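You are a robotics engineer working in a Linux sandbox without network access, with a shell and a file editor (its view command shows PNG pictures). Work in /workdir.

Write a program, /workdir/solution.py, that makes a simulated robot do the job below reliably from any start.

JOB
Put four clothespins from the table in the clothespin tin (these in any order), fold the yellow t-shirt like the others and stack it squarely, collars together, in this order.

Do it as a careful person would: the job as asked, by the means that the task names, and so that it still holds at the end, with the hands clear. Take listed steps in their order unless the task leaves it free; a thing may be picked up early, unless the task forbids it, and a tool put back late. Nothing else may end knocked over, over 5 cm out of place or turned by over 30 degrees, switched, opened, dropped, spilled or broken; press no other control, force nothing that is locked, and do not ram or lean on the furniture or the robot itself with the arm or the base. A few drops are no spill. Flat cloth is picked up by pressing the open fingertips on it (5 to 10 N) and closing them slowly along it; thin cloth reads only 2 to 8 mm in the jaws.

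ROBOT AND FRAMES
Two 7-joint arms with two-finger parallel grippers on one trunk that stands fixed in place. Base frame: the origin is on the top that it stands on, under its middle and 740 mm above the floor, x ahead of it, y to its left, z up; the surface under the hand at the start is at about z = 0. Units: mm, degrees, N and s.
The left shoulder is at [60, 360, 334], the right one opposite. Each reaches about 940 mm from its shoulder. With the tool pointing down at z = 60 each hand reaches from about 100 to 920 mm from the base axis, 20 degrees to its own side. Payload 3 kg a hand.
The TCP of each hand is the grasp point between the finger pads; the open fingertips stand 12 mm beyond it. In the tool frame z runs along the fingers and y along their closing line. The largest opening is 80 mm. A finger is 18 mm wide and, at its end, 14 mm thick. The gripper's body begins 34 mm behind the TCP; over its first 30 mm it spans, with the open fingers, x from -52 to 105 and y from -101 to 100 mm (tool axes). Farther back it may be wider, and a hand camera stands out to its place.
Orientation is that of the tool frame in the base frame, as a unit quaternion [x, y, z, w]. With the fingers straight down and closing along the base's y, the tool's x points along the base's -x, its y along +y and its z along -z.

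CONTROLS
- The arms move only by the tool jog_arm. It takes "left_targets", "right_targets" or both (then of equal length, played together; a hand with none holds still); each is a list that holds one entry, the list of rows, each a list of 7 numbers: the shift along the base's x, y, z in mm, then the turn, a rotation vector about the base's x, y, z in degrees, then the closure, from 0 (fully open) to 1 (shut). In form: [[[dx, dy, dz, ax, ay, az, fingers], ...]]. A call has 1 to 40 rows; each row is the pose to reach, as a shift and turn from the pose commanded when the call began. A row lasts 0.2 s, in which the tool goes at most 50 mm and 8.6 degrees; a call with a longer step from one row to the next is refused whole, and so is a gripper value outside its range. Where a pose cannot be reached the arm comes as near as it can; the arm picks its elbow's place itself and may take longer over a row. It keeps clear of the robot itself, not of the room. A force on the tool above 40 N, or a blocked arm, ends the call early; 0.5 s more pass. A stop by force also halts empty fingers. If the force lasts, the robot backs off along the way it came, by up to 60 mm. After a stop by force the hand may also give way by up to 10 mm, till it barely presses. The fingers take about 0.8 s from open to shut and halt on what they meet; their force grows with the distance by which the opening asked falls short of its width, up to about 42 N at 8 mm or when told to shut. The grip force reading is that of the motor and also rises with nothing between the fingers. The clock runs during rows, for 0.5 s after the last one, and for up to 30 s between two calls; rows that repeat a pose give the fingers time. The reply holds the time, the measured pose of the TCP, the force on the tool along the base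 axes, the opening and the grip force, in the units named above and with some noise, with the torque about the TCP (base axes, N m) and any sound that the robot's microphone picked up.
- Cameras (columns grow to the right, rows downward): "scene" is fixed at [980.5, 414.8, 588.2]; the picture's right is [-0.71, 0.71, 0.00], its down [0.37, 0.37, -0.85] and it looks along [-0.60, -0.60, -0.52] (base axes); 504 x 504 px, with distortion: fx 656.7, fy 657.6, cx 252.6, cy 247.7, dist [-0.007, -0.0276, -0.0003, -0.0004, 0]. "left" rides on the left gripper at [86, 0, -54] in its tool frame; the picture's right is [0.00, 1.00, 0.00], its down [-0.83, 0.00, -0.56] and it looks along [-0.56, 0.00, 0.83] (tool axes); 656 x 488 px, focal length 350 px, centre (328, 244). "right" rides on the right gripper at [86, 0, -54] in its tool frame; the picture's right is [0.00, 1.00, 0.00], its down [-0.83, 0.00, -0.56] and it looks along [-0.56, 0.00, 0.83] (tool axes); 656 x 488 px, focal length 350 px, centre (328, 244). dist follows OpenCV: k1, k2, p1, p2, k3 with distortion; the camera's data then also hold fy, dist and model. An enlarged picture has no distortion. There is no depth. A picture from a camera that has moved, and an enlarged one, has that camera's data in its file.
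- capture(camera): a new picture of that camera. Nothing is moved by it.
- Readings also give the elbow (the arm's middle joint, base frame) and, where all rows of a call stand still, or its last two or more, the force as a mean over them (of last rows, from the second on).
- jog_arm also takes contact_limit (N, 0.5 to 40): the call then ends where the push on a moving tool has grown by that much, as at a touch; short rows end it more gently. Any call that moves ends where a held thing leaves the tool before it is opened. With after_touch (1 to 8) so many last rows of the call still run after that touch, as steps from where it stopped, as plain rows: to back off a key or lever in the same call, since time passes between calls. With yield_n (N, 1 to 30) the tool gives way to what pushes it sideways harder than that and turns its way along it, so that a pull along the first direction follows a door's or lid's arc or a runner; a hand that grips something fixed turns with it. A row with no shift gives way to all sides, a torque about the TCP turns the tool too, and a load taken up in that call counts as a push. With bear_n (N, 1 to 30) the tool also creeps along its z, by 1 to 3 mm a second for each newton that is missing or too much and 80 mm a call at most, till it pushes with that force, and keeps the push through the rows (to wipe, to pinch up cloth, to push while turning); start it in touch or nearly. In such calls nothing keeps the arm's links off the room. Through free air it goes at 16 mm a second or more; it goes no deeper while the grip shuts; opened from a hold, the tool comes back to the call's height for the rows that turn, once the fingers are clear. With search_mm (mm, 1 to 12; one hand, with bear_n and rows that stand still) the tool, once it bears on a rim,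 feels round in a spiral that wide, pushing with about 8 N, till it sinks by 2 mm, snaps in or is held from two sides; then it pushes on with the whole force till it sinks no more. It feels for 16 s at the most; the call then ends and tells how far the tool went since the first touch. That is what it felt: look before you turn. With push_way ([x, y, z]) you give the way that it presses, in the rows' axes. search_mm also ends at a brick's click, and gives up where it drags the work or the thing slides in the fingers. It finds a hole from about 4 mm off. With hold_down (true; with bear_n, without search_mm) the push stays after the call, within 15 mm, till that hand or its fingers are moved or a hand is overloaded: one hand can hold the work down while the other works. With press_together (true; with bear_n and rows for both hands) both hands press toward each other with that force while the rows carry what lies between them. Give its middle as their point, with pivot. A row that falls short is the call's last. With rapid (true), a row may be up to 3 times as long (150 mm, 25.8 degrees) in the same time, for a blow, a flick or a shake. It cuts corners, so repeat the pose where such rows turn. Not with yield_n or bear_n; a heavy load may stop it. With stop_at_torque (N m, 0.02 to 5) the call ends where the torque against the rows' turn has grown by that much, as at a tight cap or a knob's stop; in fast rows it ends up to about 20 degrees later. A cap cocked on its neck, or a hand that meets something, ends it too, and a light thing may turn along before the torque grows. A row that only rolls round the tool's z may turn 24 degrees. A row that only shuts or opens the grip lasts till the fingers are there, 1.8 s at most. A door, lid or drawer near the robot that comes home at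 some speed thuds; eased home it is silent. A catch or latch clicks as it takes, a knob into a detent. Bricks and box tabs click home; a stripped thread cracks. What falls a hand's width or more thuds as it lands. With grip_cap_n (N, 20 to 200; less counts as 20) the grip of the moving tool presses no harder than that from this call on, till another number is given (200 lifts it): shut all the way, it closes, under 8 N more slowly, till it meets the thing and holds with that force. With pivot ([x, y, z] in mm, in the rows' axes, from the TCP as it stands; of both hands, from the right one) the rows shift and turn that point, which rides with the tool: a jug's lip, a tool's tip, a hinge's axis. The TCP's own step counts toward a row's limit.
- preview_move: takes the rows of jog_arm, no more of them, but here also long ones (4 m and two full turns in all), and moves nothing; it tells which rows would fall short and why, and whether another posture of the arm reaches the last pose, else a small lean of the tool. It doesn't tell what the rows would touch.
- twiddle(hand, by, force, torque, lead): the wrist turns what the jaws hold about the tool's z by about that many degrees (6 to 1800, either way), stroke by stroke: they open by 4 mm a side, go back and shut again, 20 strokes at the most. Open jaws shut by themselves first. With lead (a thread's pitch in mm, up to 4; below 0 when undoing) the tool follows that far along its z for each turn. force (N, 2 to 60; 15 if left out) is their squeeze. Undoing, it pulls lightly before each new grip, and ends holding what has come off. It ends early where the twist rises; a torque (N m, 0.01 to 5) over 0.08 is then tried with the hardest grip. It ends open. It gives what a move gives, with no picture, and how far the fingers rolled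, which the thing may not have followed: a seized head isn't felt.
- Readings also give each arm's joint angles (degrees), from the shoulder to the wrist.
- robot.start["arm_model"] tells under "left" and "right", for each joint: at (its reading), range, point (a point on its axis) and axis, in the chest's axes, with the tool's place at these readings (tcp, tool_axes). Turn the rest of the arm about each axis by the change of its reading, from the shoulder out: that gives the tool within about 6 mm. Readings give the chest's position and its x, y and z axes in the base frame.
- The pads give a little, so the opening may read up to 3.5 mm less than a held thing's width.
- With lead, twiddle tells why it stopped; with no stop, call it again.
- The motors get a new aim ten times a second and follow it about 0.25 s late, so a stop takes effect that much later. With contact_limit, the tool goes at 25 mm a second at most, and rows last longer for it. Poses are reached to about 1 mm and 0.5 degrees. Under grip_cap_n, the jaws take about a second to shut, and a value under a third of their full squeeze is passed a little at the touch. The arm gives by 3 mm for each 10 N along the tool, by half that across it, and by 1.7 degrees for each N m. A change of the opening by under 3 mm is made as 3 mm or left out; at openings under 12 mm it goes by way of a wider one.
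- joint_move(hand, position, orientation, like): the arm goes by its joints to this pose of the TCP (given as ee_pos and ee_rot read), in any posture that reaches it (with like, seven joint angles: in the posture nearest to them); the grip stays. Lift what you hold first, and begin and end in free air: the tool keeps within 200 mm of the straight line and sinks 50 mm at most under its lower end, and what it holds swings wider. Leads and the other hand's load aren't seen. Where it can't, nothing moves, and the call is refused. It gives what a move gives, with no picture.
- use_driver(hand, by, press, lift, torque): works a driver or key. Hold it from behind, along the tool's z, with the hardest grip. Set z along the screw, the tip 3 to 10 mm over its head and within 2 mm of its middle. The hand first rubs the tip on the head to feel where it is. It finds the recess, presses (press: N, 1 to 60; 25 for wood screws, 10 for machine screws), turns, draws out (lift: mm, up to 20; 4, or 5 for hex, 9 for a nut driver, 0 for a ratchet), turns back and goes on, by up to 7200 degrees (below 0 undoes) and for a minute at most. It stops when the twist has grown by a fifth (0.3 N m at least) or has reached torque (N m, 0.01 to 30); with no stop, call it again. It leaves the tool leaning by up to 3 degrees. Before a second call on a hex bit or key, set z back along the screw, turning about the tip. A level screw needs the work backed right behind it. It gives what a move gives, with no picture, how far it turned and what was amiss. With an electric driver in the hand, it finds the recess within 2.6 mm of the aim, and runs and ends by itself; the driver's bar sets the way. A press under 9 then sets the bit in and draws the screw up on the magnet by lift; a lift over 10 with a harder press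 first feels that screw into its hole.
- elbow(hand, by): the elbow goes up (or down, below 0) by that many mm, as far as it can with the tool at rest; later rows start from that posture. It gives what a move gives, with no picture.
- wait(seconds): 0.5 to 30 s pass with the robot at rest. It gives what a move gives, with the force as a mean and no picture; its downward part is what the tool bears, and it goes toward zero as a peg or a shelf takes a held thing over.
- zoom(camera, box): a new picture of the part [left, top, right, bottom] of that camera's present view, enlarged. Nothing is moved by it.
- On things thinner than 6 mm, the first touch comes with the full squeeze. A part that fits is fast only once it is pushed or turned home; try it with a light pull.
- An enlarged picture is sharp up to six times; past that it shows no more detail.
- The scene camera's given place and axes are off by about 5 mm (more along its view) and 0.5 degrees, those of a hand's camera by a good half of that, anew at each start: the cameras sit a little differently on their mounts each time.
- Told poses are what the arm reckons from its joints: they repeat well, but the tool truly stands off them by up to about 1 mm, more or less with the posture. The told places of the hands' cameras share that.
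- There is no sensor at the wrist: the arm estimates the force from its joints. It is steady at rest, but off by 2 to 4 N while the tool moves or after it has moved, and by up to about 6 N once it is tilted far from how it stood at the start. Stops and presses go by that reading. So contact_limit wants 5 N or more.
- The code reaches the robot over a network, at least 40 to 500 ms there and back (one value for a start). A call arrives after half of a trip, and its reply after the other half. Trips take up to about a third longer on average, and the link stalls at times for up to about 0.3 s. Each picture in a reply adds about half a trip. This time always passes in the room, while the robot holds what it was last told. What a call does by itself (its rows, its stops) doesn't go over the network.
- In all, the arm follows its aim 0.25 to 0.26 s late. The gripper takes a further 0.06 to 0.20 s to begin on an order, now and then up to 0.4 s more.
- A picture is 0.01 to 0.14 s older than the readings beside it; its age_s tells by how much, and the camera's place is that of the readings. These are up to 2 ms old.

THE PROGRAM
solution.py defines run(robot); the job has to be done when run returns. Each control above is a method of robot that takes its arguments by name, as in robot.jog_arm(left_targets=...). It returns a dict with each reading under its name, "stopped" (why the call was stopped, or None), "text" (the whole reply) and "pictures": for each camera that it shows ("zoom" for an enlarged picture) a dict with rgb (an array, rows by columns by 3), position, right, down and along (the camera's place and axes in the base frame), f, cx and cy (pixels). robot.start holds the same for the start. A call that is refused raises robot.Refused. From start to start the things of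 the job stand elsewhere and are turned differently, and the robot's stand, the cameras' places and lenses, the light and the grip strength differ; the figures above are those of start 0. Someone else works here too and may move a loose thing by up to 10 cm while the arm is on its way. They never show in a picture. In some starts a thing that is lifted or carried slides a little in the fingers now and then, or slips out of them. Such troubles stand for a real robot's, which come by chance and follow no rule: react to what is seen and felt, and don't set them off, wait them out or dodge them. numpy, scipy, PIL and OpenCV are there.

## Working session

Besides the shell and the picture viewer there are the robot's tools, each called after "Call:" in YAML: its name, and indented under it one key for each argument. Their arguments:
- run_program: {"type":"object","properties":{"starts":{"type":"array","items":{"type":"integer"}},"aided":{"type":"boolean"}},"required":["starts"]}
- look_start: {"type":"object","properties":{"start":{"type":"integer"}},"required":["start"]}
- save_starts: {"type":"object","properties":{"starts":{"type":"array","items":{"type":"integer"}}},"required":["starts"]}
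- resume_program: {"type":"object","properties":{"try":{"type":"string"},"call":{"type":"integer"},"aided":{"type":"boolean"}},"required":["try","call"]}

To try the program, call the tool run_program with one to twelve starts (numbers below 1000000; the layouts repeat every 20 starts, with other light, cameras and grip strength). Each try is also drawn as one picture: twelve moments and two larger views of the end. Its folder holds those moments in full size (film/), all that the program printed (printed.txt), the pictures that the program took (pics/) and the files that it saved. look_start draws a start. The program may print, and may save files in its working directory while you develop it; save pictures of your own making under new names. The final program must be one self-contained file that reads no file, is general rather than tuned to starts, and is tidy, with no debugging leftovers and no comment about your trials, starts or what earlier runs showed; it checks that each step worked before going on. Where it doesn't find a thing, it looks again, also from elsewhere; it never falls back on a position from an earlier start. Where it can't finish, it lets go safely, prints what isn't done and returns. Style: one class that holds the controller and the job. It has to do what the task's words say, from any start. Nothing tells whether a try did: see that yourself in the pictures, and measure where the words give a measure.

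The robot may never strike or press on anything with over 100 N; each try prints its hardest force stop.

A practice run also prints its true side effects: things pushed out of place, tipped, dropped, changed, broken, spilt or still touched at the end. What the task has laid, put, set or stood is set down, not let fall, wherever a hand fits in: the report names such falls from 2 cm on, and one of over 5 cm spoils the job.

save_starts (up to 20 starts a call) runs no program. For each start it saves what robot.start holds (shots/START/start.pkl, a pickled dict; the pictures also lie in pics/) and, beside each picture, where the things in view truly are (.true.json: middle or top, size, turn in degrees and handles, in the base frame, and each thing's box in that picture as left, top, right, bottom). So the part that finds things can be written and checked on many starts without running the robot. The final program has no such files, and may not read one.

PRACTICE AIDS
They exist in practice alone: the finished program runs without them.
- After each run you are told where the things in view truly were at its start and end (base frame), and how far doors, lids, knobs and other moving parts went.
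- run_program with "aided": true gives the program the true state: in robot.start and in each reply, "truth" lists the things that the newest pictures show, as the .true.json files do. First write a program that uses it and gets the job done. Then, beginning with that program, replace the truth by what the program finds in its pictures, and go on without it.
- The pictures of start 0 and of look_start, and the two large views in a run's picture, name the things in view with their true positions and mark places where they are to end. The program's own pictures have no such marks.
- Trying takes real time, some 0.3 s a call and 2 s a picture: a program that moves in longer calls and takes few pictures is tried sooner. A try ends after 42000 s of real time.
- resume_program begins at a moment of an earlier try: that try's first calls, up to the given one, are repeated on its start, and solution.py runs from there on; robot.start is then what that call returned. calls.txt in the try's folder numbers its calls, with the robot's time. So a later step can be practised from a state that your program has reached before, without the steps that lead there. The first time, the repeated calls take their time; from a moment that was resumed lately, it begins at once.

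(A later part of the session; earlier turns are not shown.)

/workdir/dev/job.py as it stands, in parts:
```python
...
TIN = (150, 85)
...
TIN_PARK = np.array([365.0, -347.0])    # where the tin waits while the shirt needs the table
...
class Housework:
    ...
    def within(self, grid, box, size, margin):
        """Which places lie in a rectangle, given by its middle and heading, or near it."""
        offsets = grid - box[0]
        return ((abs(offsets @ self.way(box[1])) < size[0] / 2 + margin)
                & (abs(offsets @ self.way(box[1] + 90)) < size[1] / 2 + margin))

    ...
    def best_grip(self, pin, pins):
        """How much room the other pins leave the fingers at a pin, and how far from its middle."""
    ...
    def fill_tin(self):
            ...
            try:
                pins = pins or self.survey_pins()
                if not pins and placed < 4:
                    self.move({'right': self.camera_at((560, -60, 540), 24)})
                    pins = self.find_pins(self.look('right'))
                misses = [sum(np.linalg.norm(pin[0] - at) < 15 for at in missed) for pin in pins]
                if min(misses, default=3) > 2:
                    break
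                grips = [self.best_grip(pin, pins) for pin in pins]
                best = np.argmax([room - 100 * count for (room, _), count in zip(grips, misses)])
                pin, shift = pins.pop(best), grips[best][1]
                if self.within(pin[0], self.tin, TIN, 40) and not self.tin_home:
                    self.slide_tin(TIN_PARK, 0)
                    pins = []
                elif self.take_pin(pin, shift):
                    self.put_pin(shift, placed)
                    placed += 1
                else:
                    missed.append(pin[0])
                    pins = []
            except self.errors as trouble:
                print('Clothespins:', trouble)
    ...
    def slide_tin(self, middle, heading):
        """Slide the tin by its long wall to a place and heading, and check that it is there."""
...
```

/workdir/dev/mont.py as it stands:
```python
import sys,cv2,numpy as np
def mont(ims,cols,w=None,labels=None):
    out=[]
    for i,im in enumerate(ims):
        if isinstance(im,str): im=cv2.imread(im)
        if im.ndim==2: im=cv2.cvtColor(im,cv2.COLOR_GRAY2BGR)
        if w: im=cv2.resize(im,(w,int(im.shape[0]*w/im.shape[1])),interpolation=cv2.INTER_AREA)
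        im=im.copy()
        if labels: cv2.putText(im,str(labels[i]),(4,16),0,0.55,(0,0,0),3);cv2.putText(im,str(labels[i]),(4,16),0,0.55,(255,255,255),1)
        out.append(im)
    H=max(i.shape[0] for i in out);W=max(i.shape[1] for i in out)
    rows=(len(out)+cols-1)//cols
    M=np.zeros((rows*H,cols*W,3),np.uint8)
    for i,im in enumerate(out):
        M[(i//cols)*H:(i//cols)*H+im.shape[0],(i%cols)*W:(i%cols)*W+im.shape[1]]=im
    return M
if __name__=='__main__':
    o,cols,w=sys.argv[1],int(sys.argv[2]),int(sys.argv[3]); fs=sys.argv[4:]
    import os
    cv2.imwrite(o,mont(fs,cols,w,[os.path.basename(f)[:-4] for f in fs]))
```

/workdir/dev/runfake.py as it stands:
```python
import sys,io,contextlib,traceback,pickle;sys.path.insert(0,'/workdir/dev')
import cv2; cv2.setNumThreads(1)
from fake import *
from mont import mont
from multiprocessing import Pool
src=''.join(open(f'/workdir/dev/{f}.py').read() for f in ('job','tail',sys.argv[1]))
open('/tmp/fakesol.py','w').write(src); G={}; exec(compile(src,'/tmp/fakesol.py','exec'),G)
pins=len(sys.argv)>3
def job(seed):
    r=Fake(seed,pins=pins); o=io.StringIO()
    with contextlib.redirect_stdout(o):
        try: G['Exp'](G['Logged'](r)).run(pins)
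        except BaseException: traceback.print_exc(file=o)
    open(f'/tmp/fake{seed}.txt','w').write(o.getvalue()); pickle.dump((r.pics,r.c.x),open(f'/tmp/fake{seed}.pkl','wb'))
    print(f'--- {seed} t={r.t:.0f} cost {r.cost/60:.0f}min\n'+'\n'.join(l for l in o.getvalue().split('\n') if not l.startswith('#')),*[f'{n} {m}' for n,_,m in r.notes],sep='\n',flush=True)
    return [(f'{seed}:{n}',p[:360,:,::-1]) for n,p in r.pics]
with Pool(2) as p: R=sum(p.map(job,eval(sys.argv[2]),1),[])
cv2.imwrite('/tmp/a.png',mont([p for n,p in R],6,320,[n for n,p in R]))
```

View /tmp/a.png

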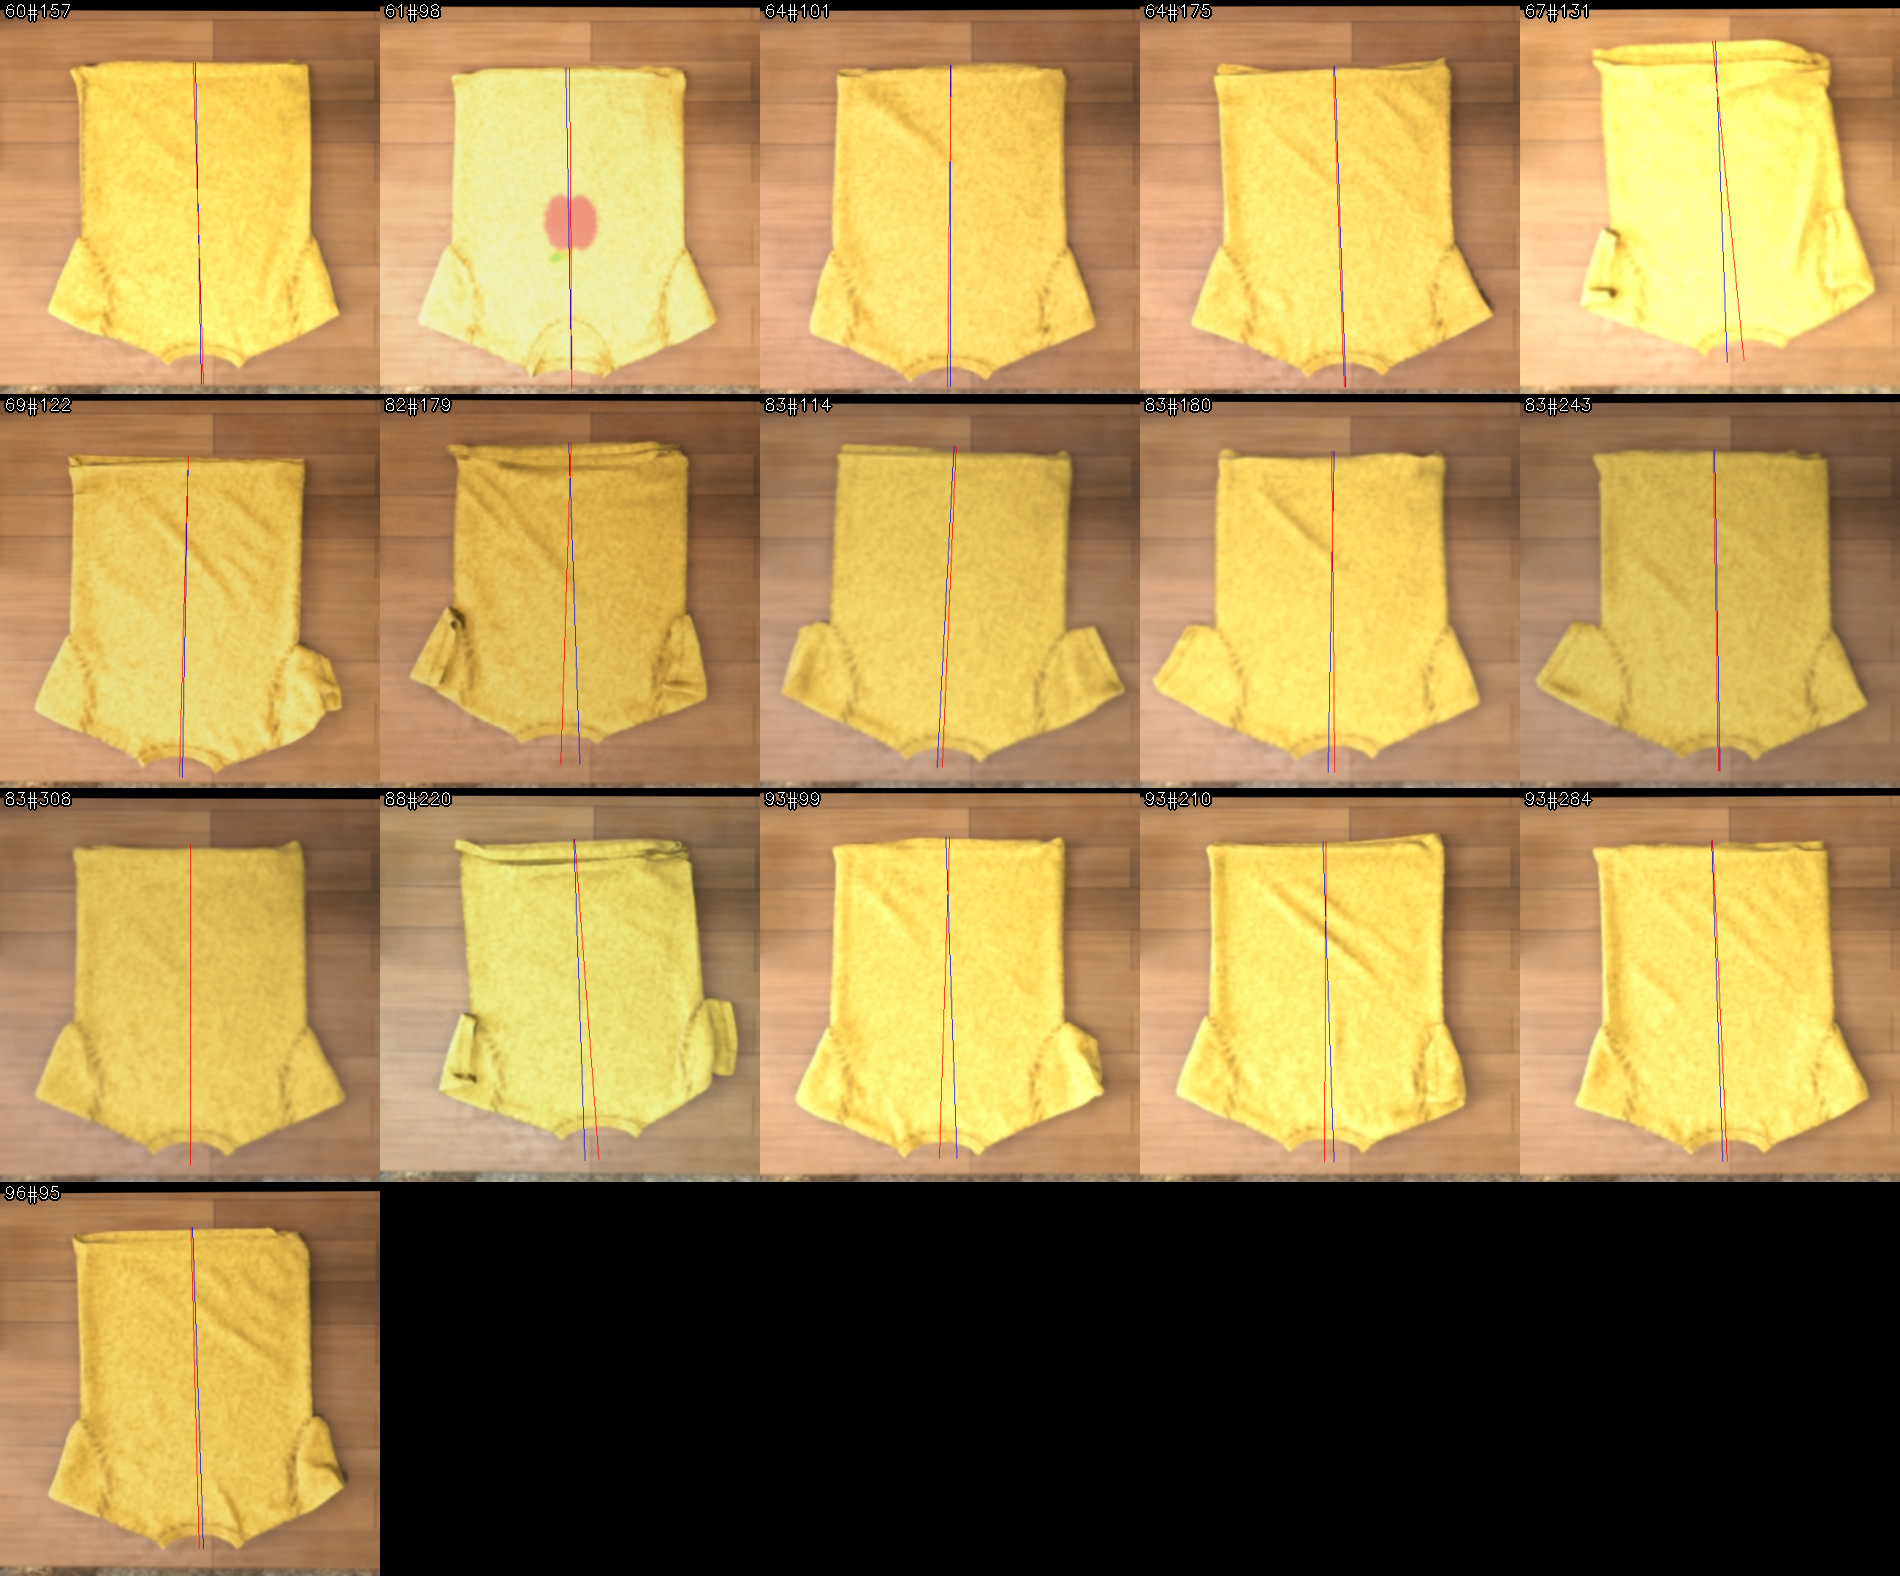

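```bash
cd /workdir; cp dev/exp9.py dev/exp13.py; cat >> dev/exp13.py <<'EOF'


Exp9 = Exp


class Exp(Exp9):
    def stack_shirt(self):
        pass
EOF
export OMP_NUM_THREADS=1; python3 dev/runfake.py exp13 "[0,1,2,3]" pins | cut -c1-200; cat dev/job.py dev/tail.py dev/exp13.py > solution.py
```

```text
--- 1 t=78 cost 9min
PIN 8 [ 506. -246.] 67 0 True
PIN 19 [606. -66.] -9 0 True
PIN 30 [ 606. -206.] -1 0 True
PIN 44 [ 638. -244.] 3 0 True
END 78.0

7 tin right [ 402. -232.   52.]
8 tin right [ 402. -232.   52.]
--- 0 t=108 cost 13min
PIN 8 [ 654. -132.] 15 0 True
PIN 29 [ 468. -126.] 99 0 True
PIN 40 [ 638. -238.] -5 28 True
PIN 54 [ 636. -194.] 3 0 True
END 107.5

30 slack right -4 [ 358. -337.  125.] {'j6': 21, 'j7': 4, 'd': 211}
41 slack right -6 [ 357. -356.  125.] {'j6': 21, 'j7': 1, 'd': 209}
55 slack right -5 [ 357. -339.  125.] {'j6': 21, 'j7': 4, 'd': 210}
62 slack right -4 [ 358. -386.  125.] {'j6': 21, 'j7': -5, 'd': 211}
--- 3 t=74 cost 9min
PIN 8 [ 512. -200.] 107 0 True
PIN 19 [ 642. -240.] -9 14 True
PIN 30 [ 648. -148.] 11 0 True
PIN 44 [ 630. -196.] 7 0 True
END 74.2

--- 2 t=76 cost 9min
PIN 8 [ 522. -188.] 63 0 True
PIN 19 [608. -96.] -1 0 True
PIN 30 [ 642. -172.] 3 0 True
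PIN 44 [ 658. -242.] 7 0 True
END 76.2

7 tin right [ 420. -166.   52.]
8 tin right [ 420. -166.   52.]
```

Call:
run_program:
  starts: [100,104,105,108,112,114]
  aided: false

```text
start 100: the program ran to its end; ended at 109 s after 68 calls; force stops 0; side effects: none; picture: runs/015_start100/film.png
truly, at the start (base frame, mm): clothespin middle [655.0, -132.0, 8.0], turned 17.0 degrees; pin tin top [392.0, -165.0, 4.0], turned 89.0 degrees; clothespin middle [638.0, -238.0, 8.0], turned -6.0 degrees; clothespin middle [636.0, -195.0, 8.0], turned 4.0 degrees; clothespin middle [468.0, -126.0, 8.0], turned 98.0 degrees; yellow t-shirt middle [491.0, 170.0, 34.0], its own corners (two of the hem, then the upper outer ends) [[499.0, 208.0, 2.0], [512.0, 151.0, 2.0], [503.0, 71.0, 1.0], [435.0, 207.0, 1.0]], the middle of its top edge [492.0, 132.0, 54.0], 18% lying open; clothespin tin middle [392.0, -165.0, 25.0], turned 89.0 degrees
truly, at the end (base frame, mm): clothespin middle [404.0, -163.0, 12.0], turned 87.0 degrees; pin tin top [393.0, -163.0, 4.0], turned 89.0 degrees; clothespin middle [383.0, -166.0, 12.0], turned 85.0 degrees; clothespin middle [402.0, -164.0, 28.0], turned 88.0 degrees; clothespin middle [385.0, -162.0, 28.0], turned 88.0 degrees; yellow t-shirt middle [491.0, 170.0, 34.0], its own corners (two of the hem, then the upper outer ends) [[499.0, 208.0, 2.0], [512.0, 151.0, 2.0], [503.0, 71.0, 1.0], [435.0, 207.0, 1.0]], the middle of its top edge [492.0, 132.0, 54.0], 18% lying open; folded blue t-shirt middle [486.0, 478.0, 31.0], turned 67.0 degrees; folded green t-shirt middle [477.0, 474.0, 10.0], turned 65.0 degrees; clothespin tin middle [393.0, -163.0, 25.0], turned 89.0 degrees
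 t=70.8 1r  R[ 637. -197.   70.] w28.0 F[0. 0. 0.] j[-21.  40.  37. 114. -38.  39.  35.]  
#49 take_pin jog_arm real5 t=72.3 1r  R[ 637. -197.   34.] w28.0 F[-1.  0.  0.] j[-18.  44.  33. 112. -40.  36.  37.]  
#50 take_pin jog_arm real7 t=74.3 1r {'contact_limit': 12} R[ 637. -195.   18.] w28.0 F[-2. -1.  0.] j[-17.  46.  33. 111. -42.  35.  39.]  
#51 take_pin jog_arm real4 t=75.2 1r {'grip_cap_n': 200} R[ 637. -195.   18.] w15.4 F[-2. -1.  0.] j[-17.  46.  33. 111. -42.  35.  39.]  
PIN 51 [ 640. -196.] 3 0 True
#52 hover_at_tin jog_arm real21 t=78.0 9r  R[ 357. -334.  126.] w15.4 F[ 2.  2. -1.] j[-34. -21.  51. 172.  38.  27. -21.]  
#53 hover_at_tin capture real1 
#54 hover_at_tin jog_arm real9 t=79.6 2r  R[ 364. -334.   76.] w15.4 F[-1. -2. -0.] j[-58.  -1.  65. 172.   4.   8.   3.]  
#55 put_pin jog_arm real10 t=81.3 1r {'contact_limit': 12} R[ 366. -334.   49.] w15.4 F[0. 2. 1.] j[-35.  10.  26. 167. -49.   6.  40.]  
#56 put_pin jog_arm real11 t=83.5 3r  R[ 365. -335.  100.] w22.4 F[-1.  0. -1.] j[-46. -12.  62. 171.  36.  18. -19.]  
#57 survey_pins jog_arm real14 t=86.8 10r  L[479. 380. 270.] w80.1 F[ 0. -1. -0.] j[  4. -17.  -6. 147.  -3.  50. -61.] R[ 566. -149.  416.] w22.4 F[0. 0. 1.] j[-33.  26.  67.  86. -10. 104.  35.]  
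#58 survey_pins capture real2 
#59 hover_at_tin jog_arm real18 t=91.2 11r  R[ 358. -386.  124.] w22.4 F[-1.  1.  1.] j[-45. -21.  52. 172.  39.  26. -32.]  
#60 hover_at_tin capture real1 
#61 hover_at_tin jog_arm real7 t=93.1 2r  R[ 365. -382.   76.] w22.4 F[-1. -0.  1.] j[-69.  -1.  68. 172.   7.   9. -10.]  
#62 slide_tin jog_arm real8 t=95.5 1r {'contact_limit': 12} R[ 365. -383.   50.] w22.4 F[-1.  1.  0.] j[-45.  10.  28. 167. -48.   6.  29.]  
#63 slide_tin jog_arm real8 t=96.7 1r  R[ 365. -383.   50.] w2.4 F[-1.  1. -0.] j[-45.  10.  27. 167. -48.   6.  29.]  
#64 slide_tin jog_arm real37 t=100.7 15r  R[ 434. -164.   50.] w21.3 F[-2. -2. -1.] j[-31.  28.  48. 146. -57.  26. -20.]  
#65 slide_tin jog_arm real16 t=104.0 14r  R[ 487. -134.  275.] w21.3 F[-2.  2. -2.] j[-43.  14.  71. 119.  -2.  78.  31.]  
#66 slide_tin capture real1 
#67 withdraw jog_arm real12 t=106.8 8r  R[ 480. -380.  270.] w21.3 F[-2.  2.  0.] j[-46. -23.  43. 146.  20.  53. -79.]  
#68 withdraw joint_move real10 t=108.8 {'hand': 'right', 'position': [479.9, -379.8, 270.1], 'orientation': [-0.505, 0.863, 0.002, 0.0], 'like': [0, -17, 0, 143, 0, 52, -60]} R[ 480. -380.  270.] w21.3 F[-1. -2.  2.] j[ -1. -17.  -2. 147.  -1.  50. -63.]  
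END 108.8

start 104: the program ran to its end; ended at 76 s after 48 calls; force stops 0; side effects: none; picture: runs/015_start104/film.png
truly, at the start (base frame, mm): clothespin middle [620.0, -245.0, 8.0], turned 26.0 degrees; clothespin middle [661.0, -169.0, 8.0], turned -2.0 degrees; clothespin middle [480.0, -146.0, 8.0], turned 99.0 degrees; clothespin middle [574.0, -99.0, 8.0], turned -24.0 degrees; yellow t-shirt middle [489.0, 167.0, 34.0], its own corners (two of the hem, then the upper outer ends) [[558.0, 167.0, 2.0], [501.0, 167.0, 1.0], [460.0, 261.0, 1.0], [548.0, 85.0, 5.0]], the middle of its top edge [398.0, 172.0, 2.0], 21% lying open; clothespin tin middle [391.0, -227.0, 25.0], turned 85.0 degrees
truly, at the end (base frame, mm): clothespin middle [396.0, -232.0, 12.0], turned 85.0 degrees; pin tin top [388.0, -227.0, 4.0], turned 85.0 degrees; clothespin middle [379.0, -228.0, 12.0], turned 85.0 degrees; clothespin middle [396.0, -229.0, 28.0], turned 85.0 degrees; clothespin middle [360.0, -223.0, 12.0], turned 83.0 degrees; yellow t-shirt middle [489.0, 167.0, 34.0], its own corners (two of the hem, then the upper outer ends) [[558.0, 167.0, 2.0], [501.0, 167.0, 1.0], [460.0, 261.0, 1.0], [548.0, 85.0, 5.0]], the middle of its top edge [398.0, 172.0, 2.0], 21% lying open; clothespin tin middle [388.0, -227.0, 25.0], turned 85.0 degrees; folded blue t-shirt middle [553.0, 575.0, 31.0], turned 68.0 degrees; folded green t-shirt middle [544.0, 570.0, 10.0], turned 65.0 degrees
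 F[-0.  0.  1.] j[ 15.  40.   3. 108.  -5.  32.  24.]  
#28 take_pin jog_arm real4 t=44.0 1r {'contact_limit': 12} R[ 658. -170.   18.] w28.1 F[-2. -0.  0.] j[ 14.  42.   4. 107.  -4.  31.  23.]  
#29 take_pin jog_arm real6 t=45.3 1r {'grip_cap_n': 200} R[ 658. -170.   18.] w15.2 F[-1. -0. -0.] j[ 14.  42.   4. 107.  -4.  31.  23.]  
PIN 29 [ 660. -172.] -1 0 True
#30 hover_at_tin jog_arm real24 t=48.6 13r  R[ 400. -240.  124.] w15.2 F[0. 1. 1.] j[  1.  -6.  20. 163.   5.  22. -69.]  
#31 hover_at_tin capture real3 
#32 hover_at_tin jog_arm real9 t=50.6 2r  R[ 396. -232.   76.] w15.2 F[-1. -0.  0.] j[ -0.   6.  19. 163.  -8.  12. -58.]  
#33 put_pin jog_arm real9 t=52.7 1r {'contact_limit': 12} R[ 396. -232.   40.] w15.2 F[-0. -0.  0.] j[  4.  14.  11. 160. -23.   6. -47.]  
#34 put_pin jog_arm real6 t=54.3 3r  R[ 396. -232.  100.] w22.2 F[0. 0. 1.] j[ -6.  -0.  27. 163.   0.  17. -64.]  
#35 take_pin jog_arm real8 t=56.6 8r  R[ 619. -247.  105.] w28.1 F[ 0.  0. -0.] j[ -0.  25.  11. 123.  -8.  34. -10.]  
#36 take_pin capture real2 
#37 take_pin jog_arm real3 t=57.8 1r  R[ 616. -247.   71.] w28.1 F[-0.  1.  0.] j[  1.  29.  10. 123. -10.  29.  -7.]  
#38 take_pin jog_arm real3 t=58.7 1r  R[ 617. -246.   34.] w28.1 F[-0.  1.  0.] j[  2.  34.   8. 121. -11.  26.  -6.]  
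#39 take_pin jog_arm real6 t=60.0 1r {'contact_limit': 12} R[ 617. -246.   17.] w28.1 F[-1. -0. -0.] j[  3.  36.   8. 121. -12.  24.  -5.]  
#40 take_pin jog_arm real7 t=61.4 1r {'grip_cap_n': 200} R[ 616. -246.   18.] w15.2 F[-1.  0. -0.] j[  2.  36.   8. 121. -11.  24.  -6.]  
PIN 40 [ 618. -248.] 27 0 True
#41 hover_at_tin jog_arm real14 t=64.1 10r  R[ 378. -239.  124.] w15.2 F[0. 0. 0.] j[ -1.  -9.  24. 167.  10.  21. -71.]  
#42 hover_at_tin capture real2 
#43 hover_at_tin jog_arm real9 t=66.2 2r  R[ 378. -230.   76.] w15.2 F[1. 0. 0.] j[ -4.   4.  24. 165.  -8.  12. -57.]  
#44 put_pin jog_arm real11 t=68.0 1r {'contact_limit': 12} R[ 378. -230.   49.] w15.2 F[-0. -1. -0.] j[  3.  11.  13. 164. -24.   7. -46.]  
#45 put_pin jog_arm real8 t=69.8 3r  R[ 378. -230.   99.] w22.2 F[-1.  0. -0.] j[ -6.  -2.  29. 166.   6.  16. -67.]  
#46 survey_pins jog_arm real11 t=72.9 11r  L[480. 381. 270.] w79.9 F[ 2. -1.  1.] j[  8. -17. -10. 147.  -4.  51. -60.] R[ 567. -150.  416.] w22.2 F[-0.  0. -0.] j[ -9.  16.  34.  86.   2. 102.  25.]  
#47 survey_pins capture real3 
#48 withdraw jog_arm real12 t=76.2 8r  R[ 480. -380.  270.] w22.2 F[ 0. -0.  2.] j[-21. -18.  19. 147.   7.  50. -68.]  
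END 76.2

start 105: the program ran to its end; ended at 94 s after 59 calls; force stops 0; side effects: none; picture: runs/015_start105/film.png
truly, at the start (base frame, mm): clothespin middle [647.0, -223.0, 8.0], turned -14.0 degrees; clothespin middle [653.0, -122.0, 8.0], turned 9.0 degrees; clothespin middle [509.0, -146.0, 8.0], turned 88.0 degrees; clothespin middle [658.0, -166.0, 8.0], turned 3.0 degrees; yellow t-shirt middle [499.0, 170.0, 34.0], its own corners (two of the hem, then the upper outer ends) [[491.0, 132.0, 2.0], [478.0, 189.0, 2.0], [487.0, 269.0, 1.0], [555.0, 133.0, 1.0]], the middle of its top edge [498.0, 208.0, 54.0], 18% lying open; clothespin tin middle [377.0, -223.0, 25.0], turned 110.0 degrees
truly, at the end (base frame, mm): clothespin middle [400.0, -215.0, 12.0], turned 110.0 degrees; pin tin top [379.0, -222.0, 4.0], turned 110.0 degrees; clothespin middle [372.0, -229.0, 12.0], turned 111.0 degrees; clothespin middle [387.0, -224.0, 24.0], turned 110.0 degrees; clothespin middle [351.0, -232.0, 12.0], turned 110.0 degrees; yellow t-shirt middle [499.0, 170.0, 34.0], its own corners (two of the hem, then the upper outer ends) [[491.0, 132.0, 2.0], [478.0, 189.0, 2.0], [487.0, 269.0, 1.0], [555.0, 133.0, 1.0]], the middle of its top edge [498.0, 208.0, 54.0], 18% lying open; folded blue t-shirt middle [489.0, 493.0, 31.0], turned 119.0 degrees; folded green t-shirt middle [483.0, 488.0, 10.0], turned 117.0 degrees; clothespin tin middle [379.0, -222.0, 25.0], turned 110.0 degrees
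  18.] w15.3 F[-1. -2.  2.] j[16. 48.  6. 96. -8. 37. 17.]  
PIN 39 [ 654. -122.] 11 28 True
#40 hover_at_tin jog_arm real24 t=61.2 15r  R[ 393. -228.  125.] w15.3 F[ 1.  0. -1.] j[ -4.  -7.  28. 164.   9.  22. -95.]  
#41 hover_at_tin capture real2 
#42 hover_at_tin jog_arm real11 t=63.3 2r  R[ 378. -194.   77.] w15.3 F[-1. -0.  0.] j[ -4.   6.  28. 163. -12.  12. -75.]  
#43 put_pin jog_arm real11 t=65.5 1r {'contact_limit': 12} R[ 377. -195.   40.] w15.3 F[-1. -2.  1.] j[  4.  15.  16. 160. -33.   7. -60.]  
#44 put_pin jog_arm real7 t=67.1 3r  R[ 377. -194.  100.] w22.3 F[-1. -0. -2.] j[-12.  -1.  40. 164.   1.  17. -84.]  
#45 take_pin jog_arm real16 t=70.7 14r  R[ 658. -165.  105.] w28.2 F[-2. -2.  0.] j[  7.  32.  11. 109. -10.  39.  21.]  
#46 take_pin capture real2 
#47 take_pin jog_arm real4 t=72.0 1r  R[ 658. -166.   70.] w28.2 F[-2. -1.  2.] j[  8.  36.  10. 109. -11.  36.  22.]  
#48 take_pin jog_arm real3 t=73.0 1r  R[ 658. -166.   34.] w28.2 F[-1.  0. -1.] j[  8.  40.  10. 108. -11.  32.  22.]  
#49 take_pin jog_arm real5 t=74.3 1r {'contact_limit': 12} R[ 658. -166.   17.] w28.2 F[-1. -2.  2.] j[  9.  43.   9. 107. -12.  32.  23.]  
#50 take_pin jog_arm real6 t=75.6 1r {'grip_cap_n': 200} R[ 658. -166.   18.] w15.6 F[-1. -0.  2.] j[  9.  43.   9. 107. -12.  32.  23.]  
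PIN 50 [ 658. -166.] 3 0 True
#51 hover_at_tin jog_arm real24 t=79.5 16r  R[ 373. -235.  126.] w15.6 F[ 1. -1.  0.] j[ -5. -10.  31. 167.  14.  22. -99.]  
#52 hover_at_tin capture real2 
#53 hover_at_tin jog_arm real9 t=81.3 2r  R[ 372. -227.   76.] w15.6 F[-1. -0.  2.] j[-11.   4.  31. 166. -10.  11. -81.]  
#54 put_pin jog_arm real12 t=83.0 1r {'contact_limit': 12} R[ 372. -227.   50.] w15.6 F[-0.  0.  5.] j[ -2.  11.  17. 164. -29.   6. -67.]  
#55 put_pin jog_arm real10 t=84.5 3r  R[ 371. -227.   99.] w21.6 F[ 0. -0. -0.] j[-13.  -3.  39. 167.   8.  16. -94.]  
#56 survey_pins jog_arm real15 t=88.9 15r  L[480. 381. 270.] w80.1 F[ 1. -1.  0.] j[ -1. -17.  -2. 147.  -1.  50. -62.] R[ 567. -150.  416.] w21.6 F[-1.  0. -0.] j[-19.  18.  46.  86.  -2. 102.  28.]  
#57 survey_pins capture real2 
#58 withdraw jog_arm real12 t=92.7 9r  R[ 480. -380.  270.] w21.6 F[-1. -1.  1.] j[-31. -20.  28. 147.  12.  51. -72.]  
#59 withdraw joint_move real6 t=94.4 {'hand': 'right', 'position': [479.9, -380.4, 269.6], 'orientation': [-0.501, 0.866, -0.001, 0.002], 'like': [0, -17, 0, 143, 0, 52, -60]} R[ 480. -380.  269.] w21.6 F[-1. -1.  1.] j[ -1. -17.  -2. 148.  -1.  50. -62.]  
END 94.4

start 108: the program ran to its end; ended at 106 s after 70 calls; force stops 0; side effects: none; picture: runs/015_start108/film.png
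truly, at the start (base frame, mm): clothespin middle [650.0, -222.0, 8.0], turned -4.0 degrees; pin tin top [446.0, -150.0, 4.0], turned 93.0 degrees; clothespin middle [520.0, -226.0, 8.0], turned 89.0 degrees; clothespin middle [575.0, -94.0, 8.0], turned -16.0 degrees; clothespin middle [621.0, -161.0, 8.0], turned 1.0 degrees; yellow t-shirt middle [491.0, 170.0, 34.0], its own corners (two of the hem, then the upper outer ends) [[499.0, 208.0, 2.0], [512.0, 151.0, 2.0], [503.0, 71.0, 1.0], [435.0, 207.0, 1.0]], the middle of its top edge [492.0, 132.0, 54.0], 18% lying open; clothespin tin middle [446.0, -150.0, 25.0], turned 93.0 degrees
truly, at the end (base frame, mm): clothespin middle [467.0, -150.0, 12.0], turned 93.0 degrees; pin tin top [450.0, -150.0, 4.0], turned 93.0 degrees; clothespin middle [438.0, -151.0, 12.0], turned 94.0 degrees; clothespin middle [461.0, -149.0, 28.0], turned 90.0 degrees; clothespin middle [443.0, -153.0, 28.0], turned 92.0 degrees; yellow t-shirt middle [491.0, 170.0, 34.0], its own corners (two of the hem, then the upper outer ends) [[499.0, 208.0, 2.0], [512.0, 151.0, 2.0], [503.0, 71.0, 1.0], [435.0, 207.0, 1.0]], the middle of its top edge [492.0, 132.0, 54.0], 18% lying open; folded blue t-shirt middle [552.0, 572.0, 31.0], turned 70.0 degrees; folded green t-shirt middle [543.0, 569.0, 10.0], turned 67.0 degrees; clothespin tin middle [450.0, -150.0, 25.0], turned 93.0 degrees
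. -34.  73. 170.  60.  38. -35.]  
#53 hover_at_tin capture real1 
#54 hover_at_tin jog_arm real8 t=75.9 2r  R[ 364. -332.   75.] w15.4 F[0. 0. 1.] j[-78. -20. 101. 166.  65.  22. -39.]  
#55 put_pin jog_arm real14 t=77.7 1r {'contact_limit': 12} R[ 364. -332.   55.] w15.4 F[ 1.  1. -1.] j[-89. -24. 114. 164.  76.  22. -47.] stopped in row 1 (right hand): the force on the tool changed by as much as was asked; the commanded pose now lies on the row's line, as far along as the tool got stopped in row 1 (right hand): the force on the tool changed by as much as was asked; the commanded pose now lies on the row's line, as far along as the tool got
#56 put_pin jog_arm real6 t=78.5 1r  R[ 364. -332.   59.] w15.4 F[ 0.  2. -1.] j[-87. -23. 112. 164.  74.  22. -46.]  
#57 put_pin jog_arm real7 t=79.4 1r {'contact_limit': 12} R[ 363. -333.   49.] w15.4 F[0. 1. 0.] j[-92. -25. 117. 163.  79.  23. -50.]  
#58 put_pin jog_arm real6 t=80.8 3r  R[ 364. -332.  100.] w22.4 F[-0.  1. -0.] j[-62. -27.  85. 168.  62.  31. -37.]  
#59 survey_pins jog_arm real13 t=83.5 10r  L[480. 381. 270.] w80.1 F[-1.  2.  0.] j[ 13. -18. -16. 147.  -6.  50. -58.] R[ 566. -150.  416.] w22.4 F[ 1.  1. -0.] j[-104.  -33.  103.   84.   32.  111.    0.]  
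#60 survey_pins capture real2 
#61 hover_at_tin jog_arm real13 t=87.2 11r  R[ 354. -386.  124.] w22.4 F[ 0.  2. -0.] j[-57. -29.  68. 171.  55.  34. -43.]  
#62 hover_at_tin capture real1 
#63 hover_at_tin jog_arm real7 t=89.0 2r  R[ 368. -381.   76.] w22.4 F[-1. -0. -1.] j[-91. -10. 100. 169.  44.  14. -35.]  
#64 slide_tin jog_arm real7 t=90.6 1r {'contact_limit': 12} R[ 366. -382.   50.] w22.4 F[0. 2. 0.] j[-121.  -14.  134.  165.   64.   12.  -51.]  
#65 slide_tin jog_arm real7 t=91.6 1r  R[ 366. -382.   50.] w2.5 F[1. 1. 0.] j[-121.  -14.  134.  165.   64.   12.  -52.]  
#66 slide_tin jog_arm real32 t=95.5 16r  R[ 490. -147.   50.] w21.6 F[0. 1. 0.] j[-113.  -28.  145.  137.   41.   24.  -96.]  
#67 slide_tin jog_arm real16 t=98.9 14r  R[ 537. -120.  277.] w21.6 F[-1.  1.  0.] j[-100.  -29.  114.  105.   31.   89.    4.]  
#68 slide_tin capture real2 
#69 withdraw jog_arm real11 t=101.5 8r  R[ 480. -380.  270.] w21.6 F[-0.  1. -0.] j[-116.   40.  116.  145.  -41.   62.  -32.]  
#70 withdraw joint_move real21 t=105.9 {'hand': 'right', 'position': [479.5, -379.8, 269.5], 'orientation': [-0.502, 0.865, -0.001, 0.002], 'like': [0, -17, 0, 143, 0, 52, -60]} R[ 480. -380.  269.] w21.6 F[0. 1. 0.] j[ -1. -17.  -2. 147.  -0.  50. -63.]  
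END 105.9

start 112: the program ran to its end; ended at 85 s after 57 calls; force stops 0; side effects: none; picture: runs/015_start112/film.png
truly, at the start (base frame, mm): clothespin middle [528.0, -227.0, 8.0], turned 96.0 degrees; pin tin top [445.0, -176.0, 4.0], turned 83.0 degrees; clothespin middle [624.0, -157.0, 8.0], turned -6.0 degrees; clothespin middle [658.0, -211.0, 8.0], turned 2.0 degrees; clothespin middle [610.0, -75.0, 8.0], turned 15.0 degrees; yellow t-shirt middle [501.0, 173.0, 34.0], its own corners (two of the hem, then the upper outer ends) [[433.0, 173.0, 2.0], [489.0, 173.0, 1.0], [530.0, 79.0, 1.0], [442.0, 255.0, 5.0]], the middle of its top edge [592.0, 168.0, 2.0], 21% lying open; clothespin tin middle [445.0, -176.0, 25.0], turned 83.0 degrees; folded blue t-shirt middle [548.0, 510.0, 31.0], turned 99.0 degrees; folded green t-shirt middle [537.0, 499.0, 10.0], turned 97.0 degrees
truly, at the end (base frame, mm): clothespin middle [463.0, -181.0, 12.0], turned 84.0 degrees; pin tin top [450.0, -178.0, 4.0], turned 85.0 degrees; clothespin middle [444.0, -178.0, 12.0], turned 84.0 degrees; clothespin middle [461.0, -181.0, 28.0], turned 84.0 degrees; clothespin middle [443.0, -178.0, 28.0], turned 85.0 degrees; yellow t-shirt middle [501.0, 173.0, 34.0], its own corners (two of the hem, then the upper outer ends) [[433.0, 173.0, 2.0], [489.0, 173.0, 1.0], [530.0, 79.0, 1.0], [442.0, 255.0, 5.0]], the middle of its top edge [592.0, 168.0, 2.0], 21% lying open; folded blue t-shirt middle [548.0, 510.0, 31.0], turned 99.0 degrees; folded green t-shirt middle [537.0, 499.0, 10.0], turned 97.0 degrees; clothespin tin middle [450.0, -178.0, 25.0], turned 85.0 degrees
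-1.] j[  8.  35.   6. 111.  -6.  35.  16.]  
#37 take_pin jog_arm real2 t=51.7 1r  R[ 661. -213.   34.] w27.6 F[ 0. -0. -1.] j[  8.  39.   5. 110.  -6.  31.  17.]  
#38 take_pin jog_arm real3 t=53.0 1r {'contact_limit': 12} R[ 660. -213.   18.] w27.6 F[ 1. -1.  0.] j[  9.  41.   5. 109.  -7.  30.  18.]  
#39 take_pin jog_arm real6 t=54.2 1r {'grip_cap_n': 200} R[ 660. -213.   18.] w15.6 F[ 1. -1.  0.] j[  9.  41.   5. 110.  -7.  30.  18.]  
PIN 39 [ 662. -216.] 3 0 True
#40 hover_at_tin jog_arm real16 t=57.5 13r  R[ 459. -186.  125.] w15.6 F[ 0. -0. -1.] j[ -4.   5.  27. 150.  -5.  26. -57.]  
#41 hover_at_tin capture real2 
#42 hover_at_tin jog_arm real8 t=59.2 2r  R[ 458. -177.   76.] w15.6 F[-0.  0.  1.] j[  0.  14.  22. 148. -17.  19. -47.]  
#43 put_pin jog_arm real13 t=61.3 1r {'contact_limit': 12} R[ 458. -178.   40.] w15.6 F[-0.  1.  2.] j[  4.  21.  16. 147. -24.  14. -43.]  
#44 put_pin jog_arm real10 t=63.5 3r  R[ 458. -178.  100.] w21.6 F[-0.  0. -2.] j[ -3.  10.  26. 149. -12.  22. -51.]  
#45 take_pin jog_arm real8 t=65.3 2r  R[ 530. -232.  104.] w27.6 F[ 0.  0. -1.] j[-10.  16.  24. 139. -14.  28. -70.]  
#46 take_pin capture real3 
#47 take_pin jog_arm real7 t=67.2 1r  R[ 532. -226.   72.] w27.6 F[-1. -1. -1.] j[ -8.  21.  21. 138. -19.  23. -68.]  
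#48 take_pin jog_arm real11 t=70.0 2r {'contact_limit': 12} R[ 530. -226.   17.] w27.6 F[ 0. -1.  1.] j[ -4.  30.  16. 136. -27.  17. -61.]  
#49 take_pin jog_arm real7 t=71.3 1r {'grip_cap_n': 200} R[ 530. -226.   17.] w15.6 F[ 0. -1.  1.] j[ -4.  30.  16. 136. -27.  17. -61.]  
PIN 49 [ 530. -232.] 95 0 True
#50 hover_at_tin jog_arm real13 t=73.0 5r  R[ 439. -185.  125.] w15.6 F[ 1. -1. -3.] j[ -9.   2.  33. 153.  -3.  24. -57.]  
#51 hover_at_tin capture real2 
#52 hover_at_tin jog_arm real11 t=74.7 2r  R[ 444. -177.   76.] w15.6 F[-0.  1.  0.] j[ -4.  14.  26. 150. -19.  18. -46.]  
#53 put_pin jog_arm real12 t=76.4 1r {'contact_limit': 12} R[ 443. -177.   49.] w15.6 F[1. 0. 1.] j[ -0.  19.  21. 149. -26.  15. -41.]  
#54 put_pin jog_arm real8 t=77.8 3r  R[ 443. -177.   99.] w21.6 F[ 1. -1. -2.] j[ -8.   9.  31. 152. -13.  21. -50.]  
#55 survey_pins jog_arm real12 t=80.8 11r  L[480. 380. 271.] w79.9 F[-2.  1.  1.] j[  4. -18.  -7. 147.  -3.  50. -60.] R[ 566. -150.  416.] w21.6 F[-0. -1. -1.] j[ -5.  15.  29.  87.   2. 102.  24.]  
#56 survey_pins capture real2 
#57 withdraw jog_arm real12 t=84.5 9r  R[ 480. -380.  270.] w21.6 F[ 1.  0. -0.] j[-18. -18.  15. 147.   6.  50. -68.]  
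END 84.5

start 114: the program ran to its end; ended at 129 s after 68 calls; force stops 0; side effects: none; picture: runs/015_start114/film.png
truly, at the start (base frame, mm): clothespin middle [631.0, -244.0, 8.0], turned -12.0 degrees; pin tin top [427.0, -202.0, 4.0], turned 70.0 degrees; clothespin middle [648.0, -56.0, 8.0], turned 32.0 degrees; clothespin middle [637.0, -180.0, 8.0], turned -13.0 degrees; clothespin middle [538.0, -138.0, 8.0], turned 81.0 degrees; yellow t-shirt middle [489.0, 167.0, 34.0], its own corners (two of the hem, then the upper outer ends) [[558.0, 167.0, 2.0], [501.0, 167.0, 1.0], [460.0, 261.0, 1.0], [548.0, 85.0, 5.0]], the middle of its top edge [398.0, 172.0, 2.0], 21% lying open; clothespin tin middle [427.0, -202.0, 25.0], turned 70.0 degrees
truly, at the end (base frame, mm): clothespin middle [438.0, -208.0, 12.0], turned 69.0 degrees; pin tin top [430.0, -204.0, 4.0], turned 70.0 degrees; clothespin middle [421.0, -202.0, 12.0], turned 69.0 degrees; clothespin middle [441.0, -206.0, 28.0], turned 69.0 degrees; clothespin middle [422.0, -200.0, 28.0], turned 69.0 degrees; yellow t-shirt middle [489.0, 167.0, 34.0], its own corners (two of the hem, then the upper outer ends) [[558.0, 167.0, 2.0], [501.0, 167.0, 1.0], [460.0, 261.0, 1.0], [548.0, 85.0, 5.0]], the middle of its top edge [398.0, 172.0, 2.0], 21% lying open; folded blue t-shirt middle [503.0, 515.0, 31.0], turned 80.0 degrees; folded green t-shirt middle [494.0, 518.0, 10.0], turned 78.0 degrees; clothespin tin middle [430.0, -204.0, 25.0], turned 70.0 degrees
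] j[-113.  -52.  123.  115.   60.   50.  -14.]  
#49 take_pin jog_arm real5 t=88.3 1r  R[ 629. -244.   34.] w28.0 F[1. 1. 0.] j[-116.  -55.  126.  114.   64.   47.  -17.]  
#50 take_pin jog_arm real6 t=89.8 1r {'contact_limit': 12} R[ 629. -244.   18.] w28.0 F[1. 3. 1.] j[-116.  -57.  128.  113.   66.   46.  -17.]  
#51 take_pin jog_arm real7 t=91.2 1r {'grip_cap_n': 200} R[ 629. -244.   18.] w15.4 F[1. 2. 1.] j[-116.  -57.  128.  113.   66.   46.  -17.]  
PIN 51 [ 630. -248.] -13 0 True
#52 hover_at_tin jog_arm real15 t=93.9 9r  R[ 357. -334.  125.] w15.4 F[ 1.  0. -1.] j[-52. -34.  74. 169.  60.  39. -34.]  
#53 hover_at_tin capture real4 
#54 hover_at_tin jog_arm real9 t=96.0 2r  R[ 364. -333.   77.] w15.4 F[2. 0. 1.] j[-77. -20. 100. 167.  64.  21. -38.]  
#55 put_pin jog_arm real12 t=98.0 1r {'contact_limit': 12} R[ 364. -333.   48.] w15.4 F[0. 1. 0.] j[-93. -25. 118. 163.  78.  22. -49.]  
#56 put_pin jog_arm real7 t=100.0 3r  R[ 364. -333.  100.] w22.4 F[0. 1. 1.] j[-62. -26.  84. 168.  62.  30. -36.]  
#57 survey_pins jog_arm real12 t=103.0 10r  L[480. 380. 270.] w80.0 F[-1.  0. -0.] j[ 13. -18. -15. 147.  -6.  50. -58.] R[ 566. -150.  416.] w22.4 F[1. 0. 1.] j[-104.  -32.  104.   85.   32.  111.    1.]  
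#58 survey_pins capture real2 
#59 hover_at_tin jog_arm real18 t=107.8 11r  R[ 351. -387.  125.] w22.4 F[2. 2. 2.] j[-56. -29.  67. 171.  54.  33. -41.]  
#60 hover_at_tin capture real3 
#61 hover_at_tin jog_arm real10 t=110.5 2r  R[ 366. -383.   76.] w22.4 F[2. 2. 1.] j[-92.  -6.  98. 170.  35.  11. -29.]  
#62 slide_tin jog_arm real9 t=112.4 1r {'contact_limit': 12} R[ 366. -384.   50.] w22.4 F[ 1.  2. -0.] j[-129.  -12.  140.  166.   59.    9.  -48.]  
#63 slide_tin jog_arm real8 t=113.7 1r  R[ 366. -384.   50.] w2.4 F[ 1.  1. -0.] j[-128.  -12.  139.  166.   57.   10.  -46.]  
#64 slide_tin jog_arm real32 t=117.4 13r  R[ 469. -218.   50.] w22.4 F[-0.  1.  0.] j[-119.  -23.  146.  146.   41.   19.  -80.]  
#65 slide_tin jog_arm real14 t=120.7 12r  R[ 518. -174.  276.] w22.4 F[2. 0. 2.] j[-101.  -16.  116.  115.   20.   83.    6.]  
#66 slide_tin capture real3 
#67 withdraw jog_arm real12 t=123.9 8r  R[ 479. -379.  270.] w22.4 F[0. 1. 1.] j[-119.   36.  118.  145.  -37.   60.  -35.]  
#68 withdraw joint_move real22 t=128.7 {'hand': 'right', 'position': [479.4, -379.2, 270.2], 'orientation': [-0.505, 0.863, 0.0, 0.0], 'like': [0, -17, 0, 143, 0, 52, -60]} R[ 479. -379.  270.] w22.4 F[ 2. -0.  1.] j[ -0. -17.  -2. 147.  -1.  50. -63.]  
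END 128.7
```

```bash
cd /workdir; python3 - <<'EOF'
s=open('dev/job.py').read()
old=s[s.index("                grips = [self.best_grip(pin, pins) for pin in pins]"):s.index("                    self.slide_tin(TIN_PARK, 0)\n                    pins = []")]
new='''                rooms, shifts = np.transpose([self.best_grip(pin, pins) for pin in pins])
                by_tin = self.within(np.array([pin[0] for pin in pins]), self.tin, TIN, 40)
                best = np.argmax(rooms - 50 * by_tin - 100 * np.array(misses))
                pin, shift = pins.pop(best), shifts[best]
                if by_tin[best] and not self.tin_home:
'''
s=s.replace(old,new); open('dev/job.py','w').write(s)
EOF
export OMP_NUM_THREADS=1; python3 dev/runfake.py exp13 "[0,8]" pins | cut -c1-200; rm -f /tmp/a.png; time python3 dev/runfake.py exp9 "[0,1,2,3]" pins | cut -c1-160 | grep -v "^SHIRT\|^PIN\|^REACH"
```

```text
--- 0 t=111 cost 13min
PIN 8 [ 654. -132.] 15 0.0 True
PIN 19 [ 638. -238.] -5 28.0 True
PIN 30 [ 636. -194.] 3 0.0 True
PIN 54 [ 468. -126.] 99 0.0 True
END 110.9

55 slack right -4 [ 358. -337.  125.] {'j6': 21, 'j7': 4, 'd': 211}
62 slack right -4 [ 358. -386.  125.] {'j6': 21, 'j7': -5, 'd': 211}
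--- 8 t=113 cost 13min
PIN 8 [ 650. -222.] -5 0.0 True
PIN 19 [576. -94.] -17 0.0 True
PIN 30 [ 622. -160.] 3 0.0 True
PIN 54 [ 520. -226.] 91 0.0 True
END 112.5

18 tin right [470. -88.  52.]
19 tin right [470. -88.  52.]
55 slack right -4 [ 358. -337.  125.] {'j6': 21, 'j7': 4, 'd': 211}
62 slack right -4 [ 358. -386.  125.] {'j6': 21, 'j7': -5, 'd': 211}
Still running in the background as job /tmp/bash_jobs.1000/496c461c0f0c (pid 9786).
```

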